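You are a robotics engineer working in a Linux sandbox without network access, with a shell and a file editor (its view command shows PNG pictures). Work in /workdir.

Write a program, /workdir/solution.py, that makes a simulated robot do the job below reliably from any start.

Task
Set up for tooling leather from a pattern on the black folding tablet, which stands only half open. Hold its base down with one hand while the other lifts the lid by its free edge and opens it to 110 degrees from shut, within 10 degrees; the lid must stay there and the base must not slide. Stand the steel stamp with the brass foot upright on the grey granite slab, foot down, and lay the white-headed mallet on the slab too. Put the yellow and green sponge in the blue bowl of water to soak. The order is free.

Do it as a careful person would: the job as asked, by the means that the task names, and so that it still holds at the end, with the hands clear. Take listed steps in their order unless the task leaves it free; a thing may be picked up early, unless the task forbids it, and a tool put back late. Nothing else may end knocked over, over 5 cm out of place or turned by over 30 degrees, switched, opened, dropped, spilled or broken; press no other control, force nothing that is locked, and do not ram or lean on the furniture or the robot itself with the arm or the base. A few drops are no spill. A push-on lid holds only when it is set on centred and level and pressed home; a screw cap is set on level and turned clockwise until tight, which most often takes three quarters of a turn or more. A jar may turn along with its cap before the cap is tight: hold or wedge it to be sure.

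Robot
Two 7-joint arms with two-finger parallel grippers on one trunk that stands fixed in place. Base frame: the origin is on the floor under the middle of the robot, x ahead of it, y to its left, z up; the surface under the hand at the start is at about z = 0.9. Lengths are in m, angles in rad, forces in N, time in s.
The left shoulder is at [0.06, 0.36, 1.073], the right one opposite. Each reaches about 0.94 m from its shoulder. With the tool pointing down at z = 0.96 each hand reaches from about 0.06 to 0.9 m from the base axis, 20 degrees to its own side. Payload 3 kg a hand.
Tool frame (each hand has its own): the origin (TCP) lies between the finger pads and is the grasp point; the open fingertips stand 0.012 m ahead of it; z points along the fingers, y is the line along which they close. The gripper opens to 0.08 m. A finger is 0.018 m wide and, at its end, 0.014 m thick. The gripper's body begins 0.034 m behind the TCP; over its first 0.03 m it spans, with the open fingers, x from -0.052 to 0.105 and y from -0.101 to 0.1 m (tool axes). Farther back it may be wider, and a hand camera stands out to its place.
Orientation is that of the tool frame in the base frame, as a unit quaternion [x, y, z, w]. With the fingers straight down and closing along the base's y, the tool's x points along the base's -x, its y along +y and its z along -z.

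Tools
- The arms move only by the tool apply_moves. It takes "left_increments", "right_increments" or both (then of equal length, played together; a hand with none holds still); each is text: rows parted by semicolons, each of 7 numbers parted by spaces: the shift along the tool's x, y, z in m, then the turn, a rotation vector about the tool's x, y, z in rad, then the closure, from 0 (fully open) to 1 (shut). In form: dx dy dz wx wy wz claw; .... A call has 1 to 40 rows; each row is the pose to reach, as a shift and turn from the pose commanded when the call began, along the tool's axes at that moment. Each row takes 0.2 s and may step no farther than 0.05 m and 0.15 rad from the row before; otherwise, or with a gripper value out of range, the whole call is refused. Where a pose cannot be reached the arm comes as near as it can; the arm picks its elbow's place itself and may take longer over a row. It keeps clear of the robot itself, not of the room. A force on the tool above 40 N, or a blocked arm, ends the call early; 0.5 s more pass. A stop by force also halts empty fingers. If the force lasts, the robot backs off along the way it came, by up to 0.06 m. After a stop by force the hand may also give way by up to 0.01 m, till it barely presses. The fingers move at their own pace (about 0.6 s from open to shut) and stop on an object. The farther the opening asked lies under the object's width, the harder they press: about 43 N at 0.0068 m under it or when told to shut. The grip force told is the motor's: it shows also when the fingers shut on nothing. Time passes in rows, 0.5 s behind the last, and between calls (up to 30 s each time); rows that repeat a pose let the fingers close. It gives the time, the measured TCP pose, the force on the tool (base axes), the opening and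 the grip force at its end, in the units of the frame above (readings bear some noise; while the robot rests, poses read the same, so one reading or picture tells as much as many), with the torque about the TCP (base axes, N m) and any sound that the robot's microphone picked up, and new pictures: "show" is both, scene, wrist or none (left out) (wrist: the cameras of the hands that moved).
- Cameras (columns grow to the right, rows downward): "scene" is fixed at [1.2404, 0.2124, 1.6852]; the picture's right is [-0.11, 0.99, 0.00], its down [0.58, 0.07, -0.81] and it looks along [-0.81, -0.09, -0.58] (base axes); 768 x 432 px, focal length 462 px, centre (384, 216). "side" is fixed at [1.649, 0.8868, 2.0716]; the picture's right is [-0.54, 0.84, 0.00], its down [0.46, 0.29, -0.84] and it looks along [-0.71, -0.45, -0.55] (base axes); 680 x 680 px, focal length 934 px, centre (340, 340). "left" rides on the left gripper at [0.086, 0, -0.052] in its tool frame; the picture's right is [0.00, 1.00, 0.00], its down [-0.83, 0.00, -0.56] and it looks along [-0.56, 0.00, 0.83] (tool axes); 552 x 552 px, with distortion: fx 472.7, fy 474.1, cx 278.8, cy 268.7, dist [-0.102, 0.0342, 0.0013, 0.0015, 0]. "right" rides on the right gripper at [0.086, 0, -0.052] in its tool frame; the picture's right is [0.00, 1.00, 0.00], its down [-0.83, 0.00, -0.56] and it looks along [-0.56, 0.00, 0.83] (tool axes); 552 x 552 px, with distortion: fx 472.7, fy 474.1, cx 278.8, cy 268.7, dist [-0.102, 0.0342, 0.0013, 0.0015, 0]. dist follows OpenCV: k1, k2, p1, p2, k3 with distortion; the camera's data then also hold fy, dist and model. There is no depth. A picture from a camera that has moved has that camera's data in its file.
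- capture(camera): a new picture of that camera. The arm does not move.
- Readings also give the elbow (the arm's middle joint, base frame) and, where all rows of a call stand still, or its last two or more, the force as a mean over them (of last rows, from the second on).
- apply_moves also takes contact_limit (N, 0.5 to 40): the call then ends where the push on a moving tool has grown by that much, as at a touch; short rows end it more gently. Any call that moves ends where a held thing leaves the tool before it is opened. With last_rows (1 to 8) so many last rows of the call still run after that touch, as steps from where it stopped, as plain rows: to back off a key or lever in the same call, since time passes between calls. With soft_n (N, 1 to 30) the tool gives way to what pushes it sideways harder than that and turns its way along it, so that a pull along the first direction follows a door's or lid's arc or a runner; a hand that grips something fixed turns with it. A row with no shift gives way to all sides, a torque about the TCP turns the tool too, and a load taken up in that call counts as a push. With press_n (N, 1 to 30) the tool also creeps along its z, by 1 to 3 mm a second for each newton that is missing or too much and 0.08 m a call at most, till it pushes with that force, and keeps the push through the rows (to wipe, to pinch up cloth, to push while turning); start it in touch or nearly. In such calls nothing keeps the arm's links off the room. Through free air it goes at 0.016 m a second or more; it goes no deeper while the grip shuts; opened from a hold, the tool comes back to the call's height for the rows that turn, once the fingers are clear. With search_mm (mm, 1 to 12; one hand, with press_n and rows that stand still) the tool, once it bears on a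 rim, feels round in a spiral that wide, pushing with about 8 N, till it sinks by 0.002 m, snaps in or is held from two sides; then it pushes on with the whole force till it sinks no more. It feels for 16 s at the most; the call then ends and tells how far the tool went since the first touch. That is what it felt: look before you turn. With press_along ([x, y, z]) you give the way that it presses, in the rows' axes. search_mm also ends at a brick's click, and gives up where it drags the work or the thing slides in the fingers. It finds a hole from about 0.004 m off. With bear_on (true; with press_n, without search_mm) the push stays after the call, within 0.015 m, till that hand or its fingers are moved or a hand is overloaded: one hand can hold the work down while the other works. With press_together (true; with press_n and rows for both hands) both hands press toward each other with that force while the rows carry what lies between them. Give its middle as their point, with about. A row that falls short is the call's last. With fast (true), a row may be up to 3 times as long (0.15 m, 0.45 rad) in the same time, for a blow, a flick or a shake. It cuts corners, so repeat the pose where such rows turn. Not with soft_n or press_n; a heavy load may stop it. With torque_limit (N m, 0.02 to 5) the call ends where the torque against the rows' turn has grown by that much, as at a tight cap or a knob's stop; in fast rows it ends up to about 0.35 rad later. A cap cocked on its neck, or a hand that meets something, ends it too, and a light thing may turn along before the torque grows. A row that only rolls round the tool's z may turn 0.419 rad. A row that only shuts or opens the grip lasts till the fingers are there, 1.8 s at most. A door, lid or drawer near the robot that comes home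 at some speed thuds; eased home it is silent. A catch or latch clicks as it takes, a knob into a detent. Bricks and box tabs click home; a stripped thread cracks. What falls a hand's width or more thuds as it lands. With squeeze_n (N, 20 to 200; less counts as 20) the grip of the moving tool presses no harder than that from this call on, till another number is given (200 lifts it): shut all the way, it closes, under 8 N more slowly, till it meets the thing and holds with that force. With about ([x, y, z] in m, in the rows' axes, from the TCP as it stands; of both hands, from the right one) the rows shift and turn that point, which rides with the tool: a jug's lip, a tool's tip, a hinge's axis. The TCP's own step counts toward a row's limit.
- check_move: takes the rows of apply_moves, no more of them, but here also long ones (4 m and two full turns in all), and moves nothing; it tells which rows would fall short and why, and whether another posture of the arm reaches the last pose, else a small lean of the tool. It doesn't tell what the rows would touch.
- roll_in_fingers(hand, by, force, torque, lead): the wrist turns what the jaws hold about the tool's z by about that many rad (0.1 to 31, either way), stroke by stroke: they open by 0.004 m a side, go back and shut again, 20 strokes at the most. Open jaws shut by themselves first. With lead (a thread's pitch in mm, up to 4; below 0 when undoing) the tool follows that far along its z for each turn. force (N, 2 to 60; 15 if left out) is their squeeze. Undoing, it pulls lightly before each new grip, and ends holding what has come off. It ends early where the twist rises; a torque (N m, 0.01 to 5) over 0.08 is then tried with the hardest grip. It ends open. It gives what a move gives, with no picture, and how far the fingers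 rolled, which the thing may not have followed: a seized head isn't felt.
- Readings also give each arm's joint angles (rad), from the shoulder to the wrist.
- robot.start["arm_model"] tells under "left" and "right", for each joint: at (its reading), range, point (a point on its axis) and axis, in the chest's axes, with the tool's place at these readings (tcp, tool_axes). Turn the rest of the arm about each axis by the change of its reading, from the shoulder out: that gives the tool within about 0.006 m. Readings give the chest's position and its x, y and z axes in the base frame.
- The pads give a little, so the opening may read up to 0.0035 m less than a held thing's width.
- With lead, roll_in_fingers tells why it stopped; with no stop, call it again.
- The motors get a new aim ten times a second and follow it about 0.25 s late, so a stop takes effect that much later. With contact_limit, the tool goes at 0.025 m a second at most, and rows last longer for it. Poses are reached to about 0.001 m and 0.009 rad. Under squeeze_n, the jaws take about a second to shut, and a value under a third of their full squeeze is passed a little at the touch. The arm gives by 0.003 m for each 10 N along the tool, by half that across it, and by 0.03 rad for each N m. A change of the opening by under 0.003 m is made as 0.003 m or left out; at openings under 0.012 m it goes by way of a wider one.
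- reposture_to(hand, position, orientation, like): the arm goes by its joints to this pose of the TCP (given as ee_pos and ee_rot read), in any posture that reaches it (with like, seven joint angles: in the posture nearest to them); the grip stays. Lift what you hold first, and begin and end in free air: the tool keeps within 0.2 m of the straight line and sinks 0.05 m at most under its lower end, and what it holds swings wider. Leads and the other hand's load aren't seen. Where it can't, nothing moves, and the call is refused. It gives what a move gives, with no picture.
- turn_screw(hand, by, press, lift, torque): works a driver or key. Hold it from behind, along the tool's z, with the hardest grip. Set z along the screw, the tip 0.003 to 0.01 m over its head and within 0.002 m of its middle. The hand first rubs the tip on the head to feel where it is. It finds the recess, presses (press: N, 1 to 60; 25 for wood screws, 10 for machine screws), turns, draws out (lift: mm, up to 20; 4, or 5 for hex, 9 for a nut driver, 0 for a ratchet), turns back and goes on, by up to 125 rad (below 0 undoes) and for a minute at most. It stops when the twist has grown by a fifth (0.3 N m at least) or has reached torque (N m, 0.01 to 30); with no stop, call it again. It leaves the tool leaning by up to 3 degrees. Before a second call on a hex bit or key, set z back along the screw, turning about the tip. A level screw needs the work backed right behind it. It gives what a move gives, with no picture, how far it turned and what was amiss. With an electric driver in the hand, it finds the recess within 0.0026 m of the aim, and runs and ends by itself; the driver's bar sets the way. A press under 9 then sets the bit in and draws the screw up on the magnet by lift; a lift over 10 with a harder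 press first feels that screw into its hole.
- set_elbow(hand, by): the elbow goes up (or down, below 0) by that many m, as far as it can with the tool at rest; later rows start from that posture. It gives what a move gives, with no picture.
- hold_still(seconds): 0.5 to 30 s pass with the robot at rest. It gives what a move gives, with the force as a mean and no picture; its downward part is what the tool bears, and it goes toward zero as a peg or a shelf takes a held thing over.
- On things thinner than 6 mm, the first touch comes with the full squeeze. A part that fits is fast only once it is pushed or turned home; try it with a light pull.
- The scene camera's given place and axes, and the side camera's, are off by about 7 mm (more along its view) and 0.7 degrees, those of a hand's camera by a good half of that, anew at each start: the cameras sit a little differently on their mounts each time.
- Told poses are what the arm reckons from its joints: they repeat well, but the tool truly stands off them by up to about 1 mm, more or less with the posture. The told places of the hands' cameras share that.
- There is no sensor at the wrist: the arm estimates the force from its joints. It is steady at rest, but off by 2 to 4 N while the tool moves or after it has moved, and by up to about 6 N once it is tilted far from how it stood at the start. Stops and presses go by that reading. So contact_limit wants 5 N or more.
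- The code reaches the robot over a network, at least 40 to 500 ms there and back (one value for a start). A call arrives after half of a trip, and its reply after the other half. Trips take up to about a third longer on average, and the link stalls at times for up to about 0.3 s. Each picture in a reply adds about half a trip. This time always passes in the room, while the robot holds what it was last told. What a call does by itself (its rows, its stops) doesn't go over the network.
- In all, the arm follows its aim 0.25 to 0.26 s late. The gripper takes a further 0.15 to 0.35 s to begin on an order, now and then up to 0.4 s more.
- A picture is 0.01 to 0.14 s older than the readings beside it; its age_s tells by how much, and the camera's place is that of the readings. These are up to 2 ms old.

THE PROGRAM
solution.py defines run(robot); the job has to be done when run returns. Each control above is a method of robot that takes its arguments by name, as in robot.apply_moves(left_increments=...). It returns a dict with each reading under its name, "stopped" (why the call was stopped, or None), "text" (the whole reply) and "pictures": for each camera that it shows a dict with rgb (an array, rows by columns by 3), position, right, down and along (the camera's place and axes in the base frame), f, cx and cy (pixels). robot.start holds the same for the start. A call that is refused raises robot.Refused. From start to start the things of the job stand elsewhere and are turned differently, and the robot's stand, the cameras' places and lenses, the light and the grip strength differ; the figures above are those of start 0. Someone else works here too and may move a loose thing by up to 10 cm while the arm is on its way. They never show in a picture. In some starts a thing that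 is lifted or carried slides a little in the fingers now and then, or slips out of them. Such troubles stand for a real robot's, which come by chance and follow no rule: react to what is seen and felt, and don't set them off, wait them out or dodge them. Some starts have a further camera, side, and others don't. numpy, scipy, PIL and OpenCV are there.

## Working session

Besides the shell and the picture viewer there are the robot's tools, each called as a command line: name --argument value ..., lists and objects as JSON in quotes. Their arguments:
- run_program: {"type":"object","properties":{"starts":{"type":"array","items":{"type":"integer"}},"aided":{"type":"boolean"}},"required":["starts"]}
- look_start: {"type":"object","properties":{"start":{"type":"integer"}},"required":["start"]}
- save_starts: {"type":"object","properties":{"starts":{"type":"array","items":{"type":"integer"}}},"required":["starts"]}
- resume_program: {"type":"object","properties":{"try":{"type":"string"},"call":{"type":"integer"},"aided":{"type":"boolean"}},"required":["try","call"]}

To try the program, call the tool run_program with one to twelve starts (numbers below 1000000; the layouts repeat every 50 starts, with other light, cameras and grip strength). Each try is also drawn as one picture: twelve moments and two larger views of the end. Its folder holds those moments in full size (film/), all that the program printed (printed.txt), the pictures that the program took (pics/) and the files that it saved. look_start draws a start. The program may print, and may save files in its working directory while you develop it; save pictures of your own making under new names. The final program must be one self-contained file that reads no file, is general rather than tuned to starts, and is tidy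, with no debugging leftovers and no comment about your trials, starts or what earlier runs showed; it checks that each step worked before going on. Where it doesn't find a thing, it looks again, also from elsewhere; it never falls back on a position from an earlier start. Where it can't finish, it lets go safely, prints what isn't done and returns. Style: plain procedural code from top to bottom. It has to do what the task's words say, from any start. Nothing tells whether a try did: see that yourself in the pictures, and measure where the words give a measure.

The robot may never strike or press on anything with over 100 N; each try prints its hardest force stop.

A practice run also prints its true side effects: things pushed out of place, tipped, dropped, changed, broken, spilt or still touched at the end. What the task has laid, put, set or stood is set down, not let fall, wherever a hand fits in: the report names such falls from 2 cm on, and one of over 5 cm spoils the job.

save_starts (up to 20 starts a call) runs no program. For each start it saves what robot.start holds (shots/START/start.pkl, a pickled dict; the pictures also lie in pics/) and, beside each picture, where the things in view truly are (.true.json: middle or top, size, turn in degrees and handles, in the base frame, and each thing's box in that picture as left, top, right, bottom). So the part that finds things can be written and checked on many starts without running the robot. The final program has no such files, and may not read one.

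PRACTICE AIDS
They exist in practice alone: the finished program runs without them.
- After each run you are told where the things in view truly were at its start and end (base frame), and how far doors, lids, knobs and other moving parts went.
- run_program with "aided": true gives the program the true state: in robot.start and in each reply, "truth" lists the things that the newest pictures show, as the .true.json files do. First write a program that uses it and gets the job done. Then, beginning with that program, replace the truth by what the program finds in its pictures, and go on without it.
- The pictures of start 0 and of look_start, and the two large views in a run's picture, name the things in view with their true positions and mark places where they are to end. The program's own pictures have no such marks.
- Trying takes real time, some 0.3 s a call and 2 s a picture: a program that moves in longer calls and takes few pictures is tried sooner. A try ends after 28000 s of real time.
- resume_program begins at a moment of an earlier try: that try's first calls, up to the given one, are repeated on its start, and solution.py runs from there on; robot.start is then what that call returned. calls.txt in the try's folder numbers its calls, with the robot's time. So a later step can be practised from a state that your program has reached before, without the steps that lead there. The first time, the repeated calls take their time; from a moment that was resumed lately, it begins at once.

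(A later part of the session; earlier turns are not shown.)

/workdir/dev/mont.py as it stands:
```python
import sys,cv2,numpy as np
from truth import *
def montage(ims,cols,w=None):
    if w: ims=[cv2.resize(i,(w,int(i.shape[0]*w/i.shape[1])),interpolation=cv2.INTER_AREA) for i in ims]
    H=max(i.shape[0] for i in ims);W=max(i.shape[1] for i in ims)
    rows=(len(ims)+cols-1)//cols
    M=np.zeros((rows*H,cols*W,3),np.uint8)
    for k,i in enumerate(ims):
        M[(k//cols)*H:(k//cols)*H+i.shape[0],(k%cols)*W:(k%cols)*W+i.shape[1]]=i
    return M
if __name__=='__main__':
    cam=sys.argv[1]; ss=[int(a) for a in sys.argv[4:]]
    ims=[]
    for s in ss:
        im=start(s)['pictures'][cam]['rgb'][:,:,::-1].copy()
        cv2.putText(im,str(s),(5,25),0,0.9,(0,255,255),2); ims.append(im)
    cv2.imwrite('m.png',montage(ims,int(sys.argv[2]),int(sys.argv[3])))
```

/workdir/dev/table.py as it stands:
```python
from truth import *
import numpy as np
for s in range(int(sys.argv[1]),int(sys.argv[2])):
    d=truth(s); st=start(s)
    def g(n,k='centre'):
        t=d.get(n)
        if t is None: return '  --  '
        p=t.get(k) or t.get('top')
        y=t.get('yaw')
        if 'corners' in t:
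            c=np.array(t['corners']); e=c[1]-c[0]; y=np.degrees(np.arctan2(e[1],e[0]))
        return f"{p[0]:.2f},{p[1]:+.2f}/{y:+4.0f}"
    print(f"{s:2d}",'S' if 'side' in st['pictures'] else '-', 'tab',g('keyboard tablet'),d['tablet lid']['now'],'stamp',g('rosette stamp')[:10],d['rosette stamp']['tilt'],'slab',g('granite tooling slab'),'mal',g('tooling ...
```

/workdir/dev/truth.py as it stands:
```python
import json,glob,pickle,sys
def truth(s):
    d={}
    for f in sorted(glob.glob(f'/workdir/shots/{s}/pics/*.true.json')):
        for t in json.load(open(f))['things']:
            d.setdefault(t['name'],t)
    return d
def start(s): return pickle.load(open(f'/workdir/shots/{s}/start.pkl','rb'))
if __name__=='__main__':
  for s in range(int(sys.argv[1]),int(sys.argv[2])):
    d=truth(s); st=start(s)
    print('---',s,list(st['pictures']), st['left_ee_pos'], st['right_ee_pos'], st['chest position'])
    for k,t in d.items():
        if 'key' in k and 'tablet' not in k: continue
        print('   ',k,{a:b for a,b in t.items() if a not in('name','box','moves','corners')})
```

View /workdir/dev/m.png

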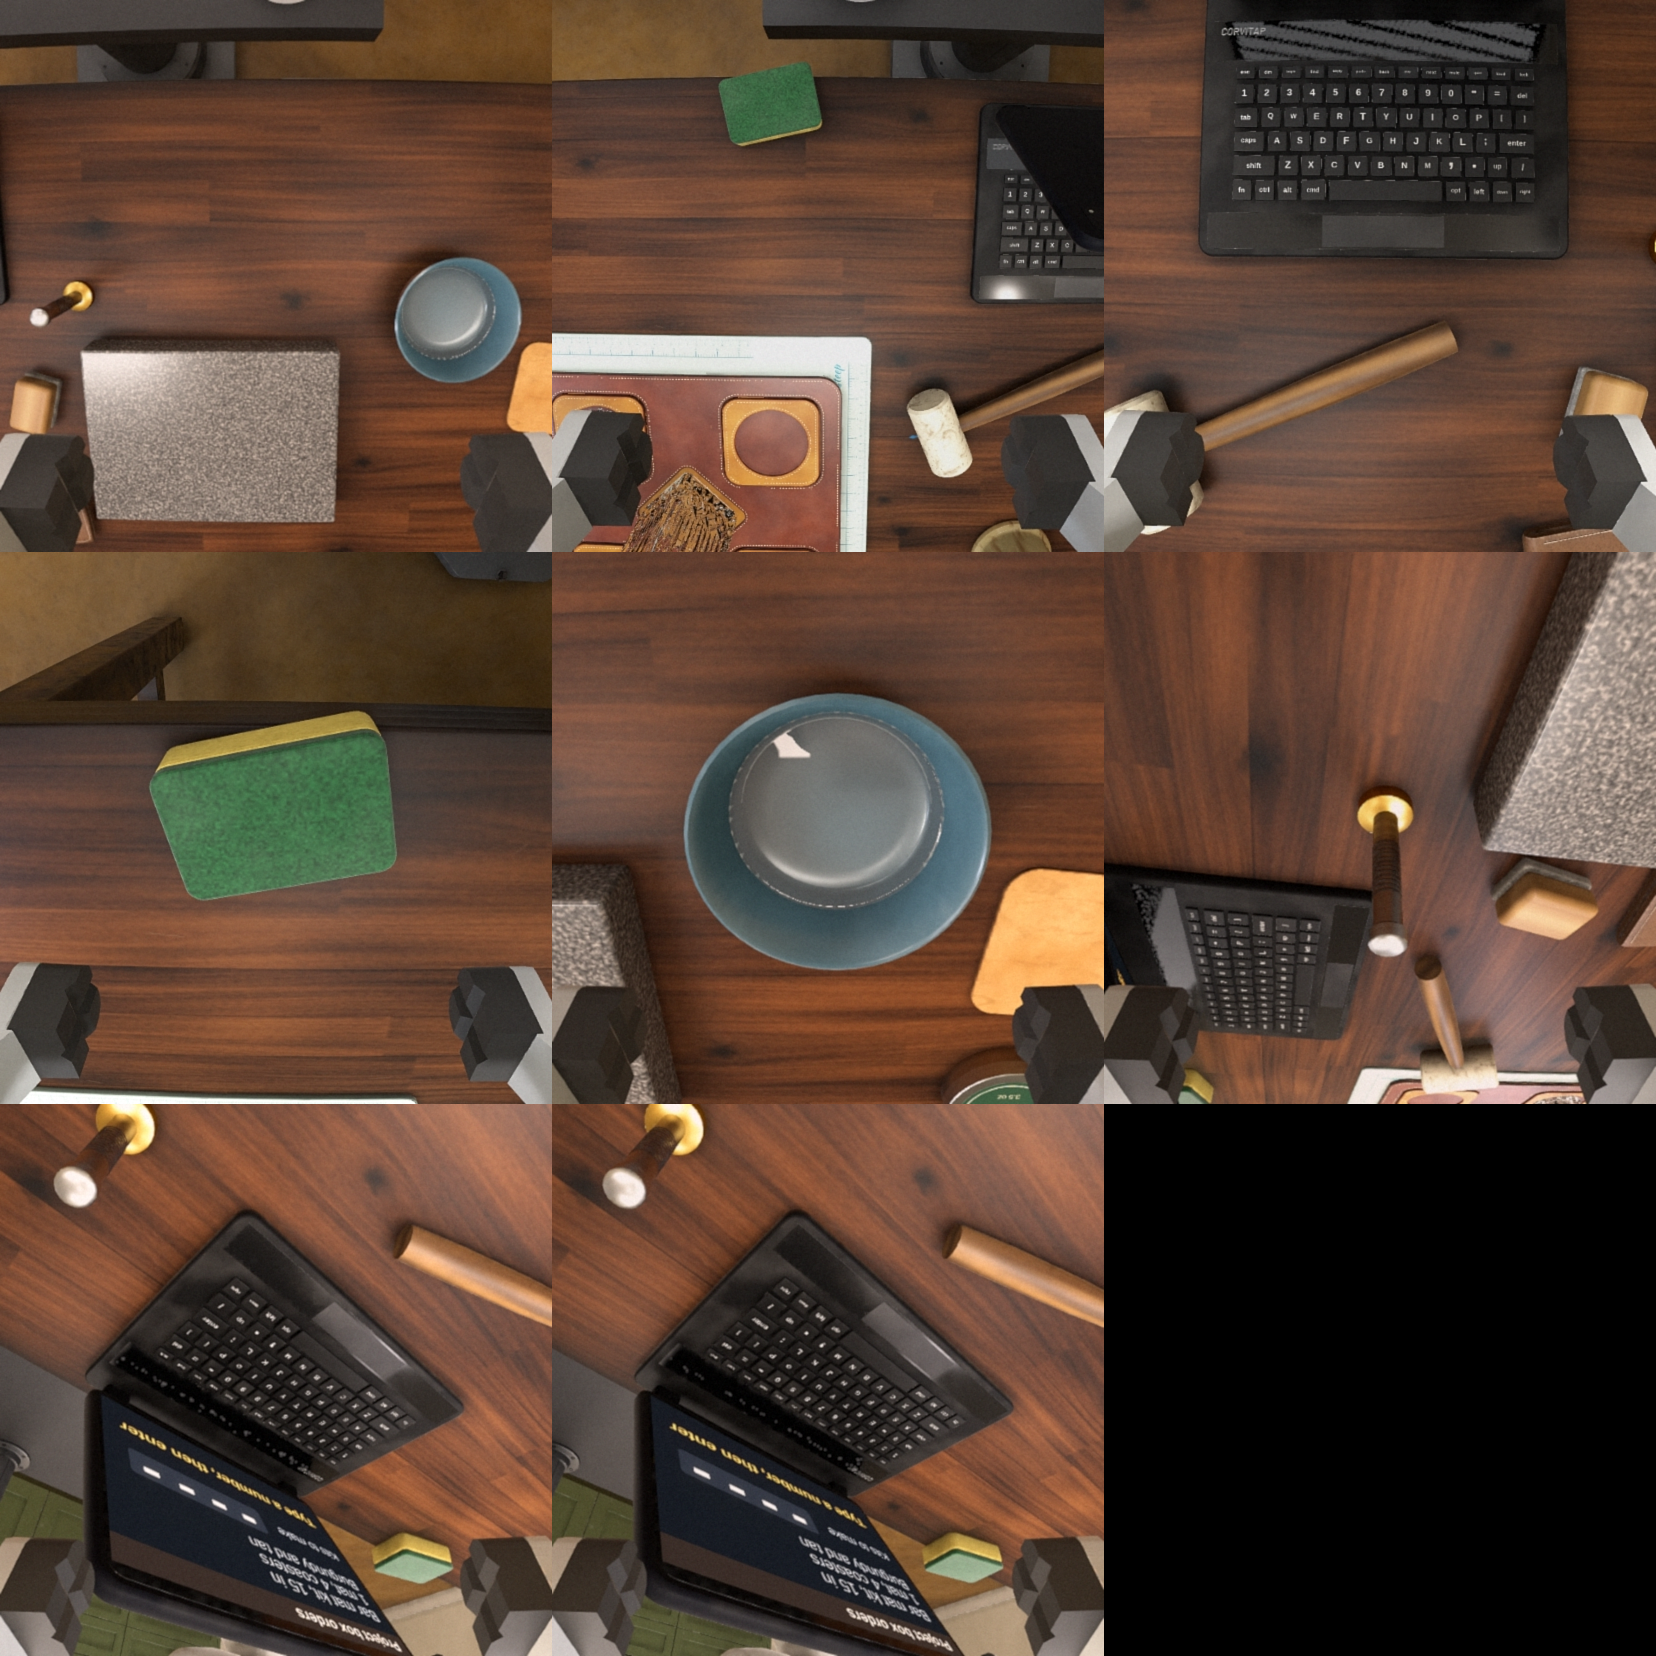

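```bash
mkdir -p /workdir/dev/src; cd /workdir/dev
cat > kin0.py <<'EOF'
import numpy as np
from scipy.spatial.transform import Rotation
from truth import *
st=start(0)
def skew(a): return np.array([[0,-a[2],a[1]],[a[2],0,-a[0]],[-a[1],a[0],0]])
def fk(m,q):
    R=np.eye(3); t=np.array(st['chest position']); pts=[];ax=[]
    for j in range(7):
        a=np.array(m['axis'][j]);a/=np.linalg.norm(a);p=np.array(m['point'][j])
        pts.append(R@p+t);ax.append(R@a)
        Q=Rotation.from_rotvec(a*(q[j]-m['at'][j])).as_matrix()
        t=t+R@(p-Q@p);R=R@Q
    T=np.eye(4);T[:3,:3]=R@np.array(m['tool_axes']).T;T[:3,3]=R@m['tcp']+t
    return T,np.array(pts),np.array(ax)
def track(m,q,T1,n=30):
    T0=fk(m,q)[0];w=Rotation.from_matrix(T1[:3,:3]@T0[:3,:3].T).as_rotvec();q=np.array(q)
    for k in range(1,n+1):
        R=Rotation.from_rotvec(w*k/n).as_matrix()@T0[:3,:3];p=T0[:3,3]+(T1[:3,3]-T0[:3,3])*k/n
        for i in range(3):
            T,P,A=fk(m,q)
            e=np.r_[p-T[:3,3],Rotation.from_matrix(R@T[:3,:3].T).as_rotvec()]
            J=np.r_[np.cross(A,T[:3,3]-P).T,A.T]
            q=q+J.T@np.linalg.solve(J@J.T+1e-4*np.eye(6),e)
    return q,np.abs(e).max()
def campose(p,yaw,pitch):
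    R=Rotation.from_euler('z',yaw,degrees=True).as_matrix()@Rotation.from_euler('y',34.2-pitch,degrees=True).as_matrix()@np.diag([-1,1,-1.])
    T=np.eye(4); T[:3,:3]=R; T[:3,3]=np.array(p)-R@[0.086,0,-0.052]; return T
np.set_printoptions(precision=3,suppress=True,linewidth=160)
if __name__=='__main__':
    for h,seq in [('right',[([0.38,-0.40,1.42],0,10),([0.52,-0.1,1.26],0,0),([0.36,-0.46,1.3],0,0),([0.2,-0.46,1.1],0,30)]),('left',[([0.38,0.35,1.42],0,10),([0.42,0.53,1.14],0,25),([0.46,0.32,1.12],-80,45),([0.46,0.32,1.3],-80,45),([0.62,0.12,1.2],-135,45)])]:
        m=st['arm_model'][h];q=m['at']
        for a in seq:
            q,e=track(m,q,campose(*a));print(h,q,e)
    for h in('left','right'):
        T,P,A=fk(st['arm_model'][h],np.zeros(7));print(T,P,A,sep='\n')
EOF
python3 kin0.py
```

```text
right [ 0.138 -0.179 -0.188  1.528 -0.062  2.211 -0.066] 1.5460753416407513e-07
right [0.359 0.432 0.033 1.2   0.231 2.058 0.445] 1.9788404639342616e-06
right [ 0.078 -0.252 -0.248  1.952 -0.157  2.024 -0.169] 2.9620089897486324e-07
right [-0.067 -1.03  -0.319  2.917 -0.298  1.317 -0.137] 3.6333739678040544e-07
left [ 0.034 -0.18  -0.012  1.533  0.009  2.21   0.027] 4.2919549247955047e-08
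left [-0.103 -0.155 -0.237  2.204 -0.094  1.242 -0.298] 2.832155472365372e-07
left [ 0.357 -0.389 -0.1    2.465  0.159  0.99  -1.215] 2.4630059797248194e-07
left [ 0.354 -0.425 -0.095  2.035  0.132  1.45  -1.141] 9.261126066029135e-08
left [ 0.534  0.09  -0.039  1.71   0.187  1.399 -1.898] 1.9110664251087428e-07
[[ 1.    -0.     0.    -0.028]
 [ 0.     1.    -0.     0.36 ]
 [-0.     0.     1.     1.98 ]
 [ 0.     0.     0.     1.   ]]
[[ 0.06   0.36   1.073]
 [ 0.06   0.36   1.073]
 [ 0.06   0.36   1.389]
 [ 0.143  0.36   1.389]
 [ 0.06   0.36   1.773]
 [ 0.06   0.36   1.773]
 [-0.028  0.36   1.88 ]]
[[ 0.  0. -1.]
 [ 0.  1.  0.]
 [-0.  0. -1.]
 [ 0.  1. -0.]
 [-0.  0. -1.]
 [-0.  1. -0.]
 [-0.  0. -1.]]
[[ 1.    -0.     0.    -0.028]
 [ 0.     1.     0.    -0.36 ]
 [-0.    -0.     1.     1.98 ]
 [ 0.     0.     0.     1.   ]]
[[ 0.06  -0.36   1.073]
 [ 0.06  -0.36   1.073]
 [ 0.06  -0.36   1.389]
 [ 0.142 -0.36   1.389]
 [ 0.06  -0.36   1.773]
 [ 0.06  -0.36   1.773]
 [-0.028 -0.36   1.88 ]]
[[ 0.  0.  1.]
 [-0.  1.  0.]
 [ 0. -0.  1.]
 [-0.  1. -0.]
 [ 0.  0.  1.]
 [-0.  1. -0.]
 [ 0.  0.  1.]]
```

```bash
cd /workdir/dev
cat > harness.py <<'EOF'
import pickle,time
class Rec:
    def __init__(s,robot):
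        s._r=robot; s.start=robot.start; s.Refused=robot.Refused; s._f=open('log.pkl','wb'); s.n=0
        pickle.dump(('start',{},robot.start),s._f); s._f.flush()
    def __getattr__(s,name):
        fn=getattr(s._r,name)
        def call(**k):
            s.n+=1
            r=fn(**k); pickle.dump((name,k,r),s._f); s._f.flush(); return r
        return call
def load(d):
    out=[]
    with open(d+'/log.pkl','rb') as f:
        while 1:
            try: out.append(pickle.load(f))
            except EOFError: return out
EOF
cat > sv.py <<'EOF'
from kin0 import *
OUT=[([0.34,0.45,1.43],0,8),([0.42,0.58,1.40],-75,30),([0.58,0.45,1.36],-20,5)]
SEQ=[(([0.30,0.42,1.44],0,14),([0.28,-0.10,1.46],0,14)),
     (([0.42,0.62,1.38],-70,32),([0.56,-0.16,1.36],0,0)),
     (([0.56,0.40,1.36],0,0),([0.52,-0.16,1.38],-80,32)),
     (([0.56,0.10,1.36],0,0),([0.32,-0.46,1.44],0,10)),
     (([0.42,0.14,1.42],80,32),([0.44,-0.62,1.38],70,32)),
     (([0.26,0.10,1.46],0,14),([0.56,-0.44,1.36],0,0))]
if __name__=='__main__':
  for i,h in enumerate(('left','right')):
    m=st['arm_model'][h];q=m['at']
    for a in SEQ:
        T=campose(*a[i]);q,e=track(m,q,T);print(h,T[:3,3],q,round(e,4))
EOF
python3 sv.py
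cat > ../solution.py <<'EOF'
import numpy as np, sys
sys.path.insert(0,'/workdir/dev')
from harness import Rec
from sv import SEQ,campose
from scipy.spatial.transform import Rotation as Rot
S={}
def pose(h):
    r=S['r']; T=np.eye(4); T[:3,:3]=Rot.from_quat(r[h+'_ee_rot']).as_matrix(); T[:3,3]=r[h+'_ee_pos']; return T
def move(robot,tg,**k):
    D={h:np.linalg.inv(pose(h))@T for h,T in tg.items()}
    V={h:np.r_[d[:3,3],Rot.from_matrix(d[:3,:3]).as_rotvec()] for h,d in D.items()}
    n=int(max(max(np.linalg.norm(v[:3])/0.048,np.linalg.norm(v[3:])/0.145) for v in V.values()))+2
    fr=list(np.arange(1,n)/(n-0.7))+[1,1]
    S['r']=robot.apply_moves(**{h+'_increments':';'.join(' '.join('%.5f'%x for x in [*(v*f),0]) for f in fr) for h,v in V.items()},**k)
    e=max(np.abs(pose(h)[:3,3]-T[:3,3]).max() for h,T in tg.items())
    if e>0.005 or S['r']['stopped']: print('err',e,S['r']['stopped'])
def run(robot):
    robot=Rec(robot)
    S['r']=robot.start
    for a,b in SEQ:
        move(robot,{'left':campose(*a),'right':campose(*b)},show='wrist')
EOF
```

```text
left [0.363 0.42  1.362] [ 0.023 -0.406 -0.119  1.68  -0.092  2.215 -0.121] 0.0
left [0.449 0.541 1.325] [ 0.228 -0.403 -0.475  1.776 -0.221  1.729 -1.47 ] 0.0
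left [0.602 0.4   1.269] [ 0.096  0.682 -0.395  0.532  0.149  2.545 -0.192] 0.0005
left [0.602 0.1   1.269] [-0.33   0.494  0.971  1.33   0.005  2.089  0.856] 0.0654
left [0.435 0.223 1.365] [-0.736 -0.567  0.661  1.686  0.396  1.909  1.374] 0.0
left [0.323 0.1   1.382] [-0.328 -0.363  0.687  1.484  0.422  2.251  0.504] 0.0
right [ 0.343 -0.1    1.382] [ 0.396 -0.207  0.17   1.451  0.268  2.181  0.68 ] 0.0
right [ 0.602 -0.16   1.269] [0.133 0.64  0.286 0.651 0.094 2.421 0.482] 0.0482
right [ 0.535 -0.243  1.325] [ 0.029 -0.163  0.172  1.597  0.067  1.704  1.604] 0.0
right [ 0.377 -0.46   1.357] [ 0.055 -0.31  -0.214  1.6   -0.155  2.259 -0.209] 0.0
right [ 0.469 -0.541  1.325] [ 0.228 -0.339 -0.484  1.725 -0.196  1.72  -1.483] 0.0
right [ 0.602 -0.44   1.269] [ 0.05   0.704 -0.44   0.506  0.126  2.547 -0.293] 0.002
```

```bash
cd /workdir/dev; cat > sv.py <<'EOF'
from kin0 import *
SEQ=[(([0.30,0.44,1.44],0,14),([0.28,-0.10,1.45],0,14)),
     (([0.42,0.62,1.38],-70,32),([0.50,-0.12,1.35],0,16)),
     (([0.52,0.40,1.35],0,14),([0.54,-0.16,1.37],-80,32)),
     (([0.48,0.12,1.35],0,16),([0.30,-0.46,1.44],0,12)),
     (([0.44,0.14,1.40],80,32),([0.44,-0.64,1.38],70,32)),
     (([0.26,0.10,1.45],0,14),([0.52,-0.44,1.35],0,14))]
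if __name__=='__main__':
  for i,h in enumerate(('left','right')):
    m=st['arm_model'][h];q=m['at']
    for a in SEQ:
        T=campose(*a[i]);q,e=track(m,q,T);print(h,T[:3,3],q,round(e,4))
EOF
python3 sv.py
```

```text
left [0.363 0.44  1.362] [ 0.011 -0.398 -0.145  1.672 -0.119  2.212 -0.168] 0.0
left [0.449 0.541 1.325] [ 0.222 -0.402 -0.471  1.776 -0.219  1.729 -1.472] 0.0
left [0.583 0.4   1.272] [ 0.215  0.204 -0.335  1.254  0.027  2.045 -0.117] 0.0
left [0.545 0.12  1.274] [ 0.508  0.207 -0.125  1.24   0.156  1.988  0.424] 0.0
left [0.455 0.223 1.345] [ 0.423 -0.359 -0.08   1.739  0.01   1.753  1.746] 0.0
left [0.323 0.1   1.372] [ 0.742 -0.274 -0.083  1.556  0.227  2.128  0.76 ] 0.0
right [ 0.343 -0.1    1.372] [ 0.396 -0.225  0.17   1.498  0.266  2.153  0.671] 0.0
right [ 0.565 -0.12   1.274] [0.321 0.286 0.091 1.127 0.111 2.019 0.445] 0.0
right [ 0.555 -0.243  1.315] [ 0.243 -0.109 -0.025  1.567  0.036  1.682  1.619] 0.0
right [ 0.36  -0.46   1.359] [ 0.291 -0.406 -0.371  1.652 -0.197  2.253 -0.119] 0.0
right [ 0.469 -0.561  1.325] [ 0.554 -0.401 -0.743  1.694 -0.31   1.749 -1.425] 0.0
right [ 0.583 -0.44   1.272] [ 0.469  0.267 -0.746  1.232  0.092  2.051 -0.262] 0.0
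```

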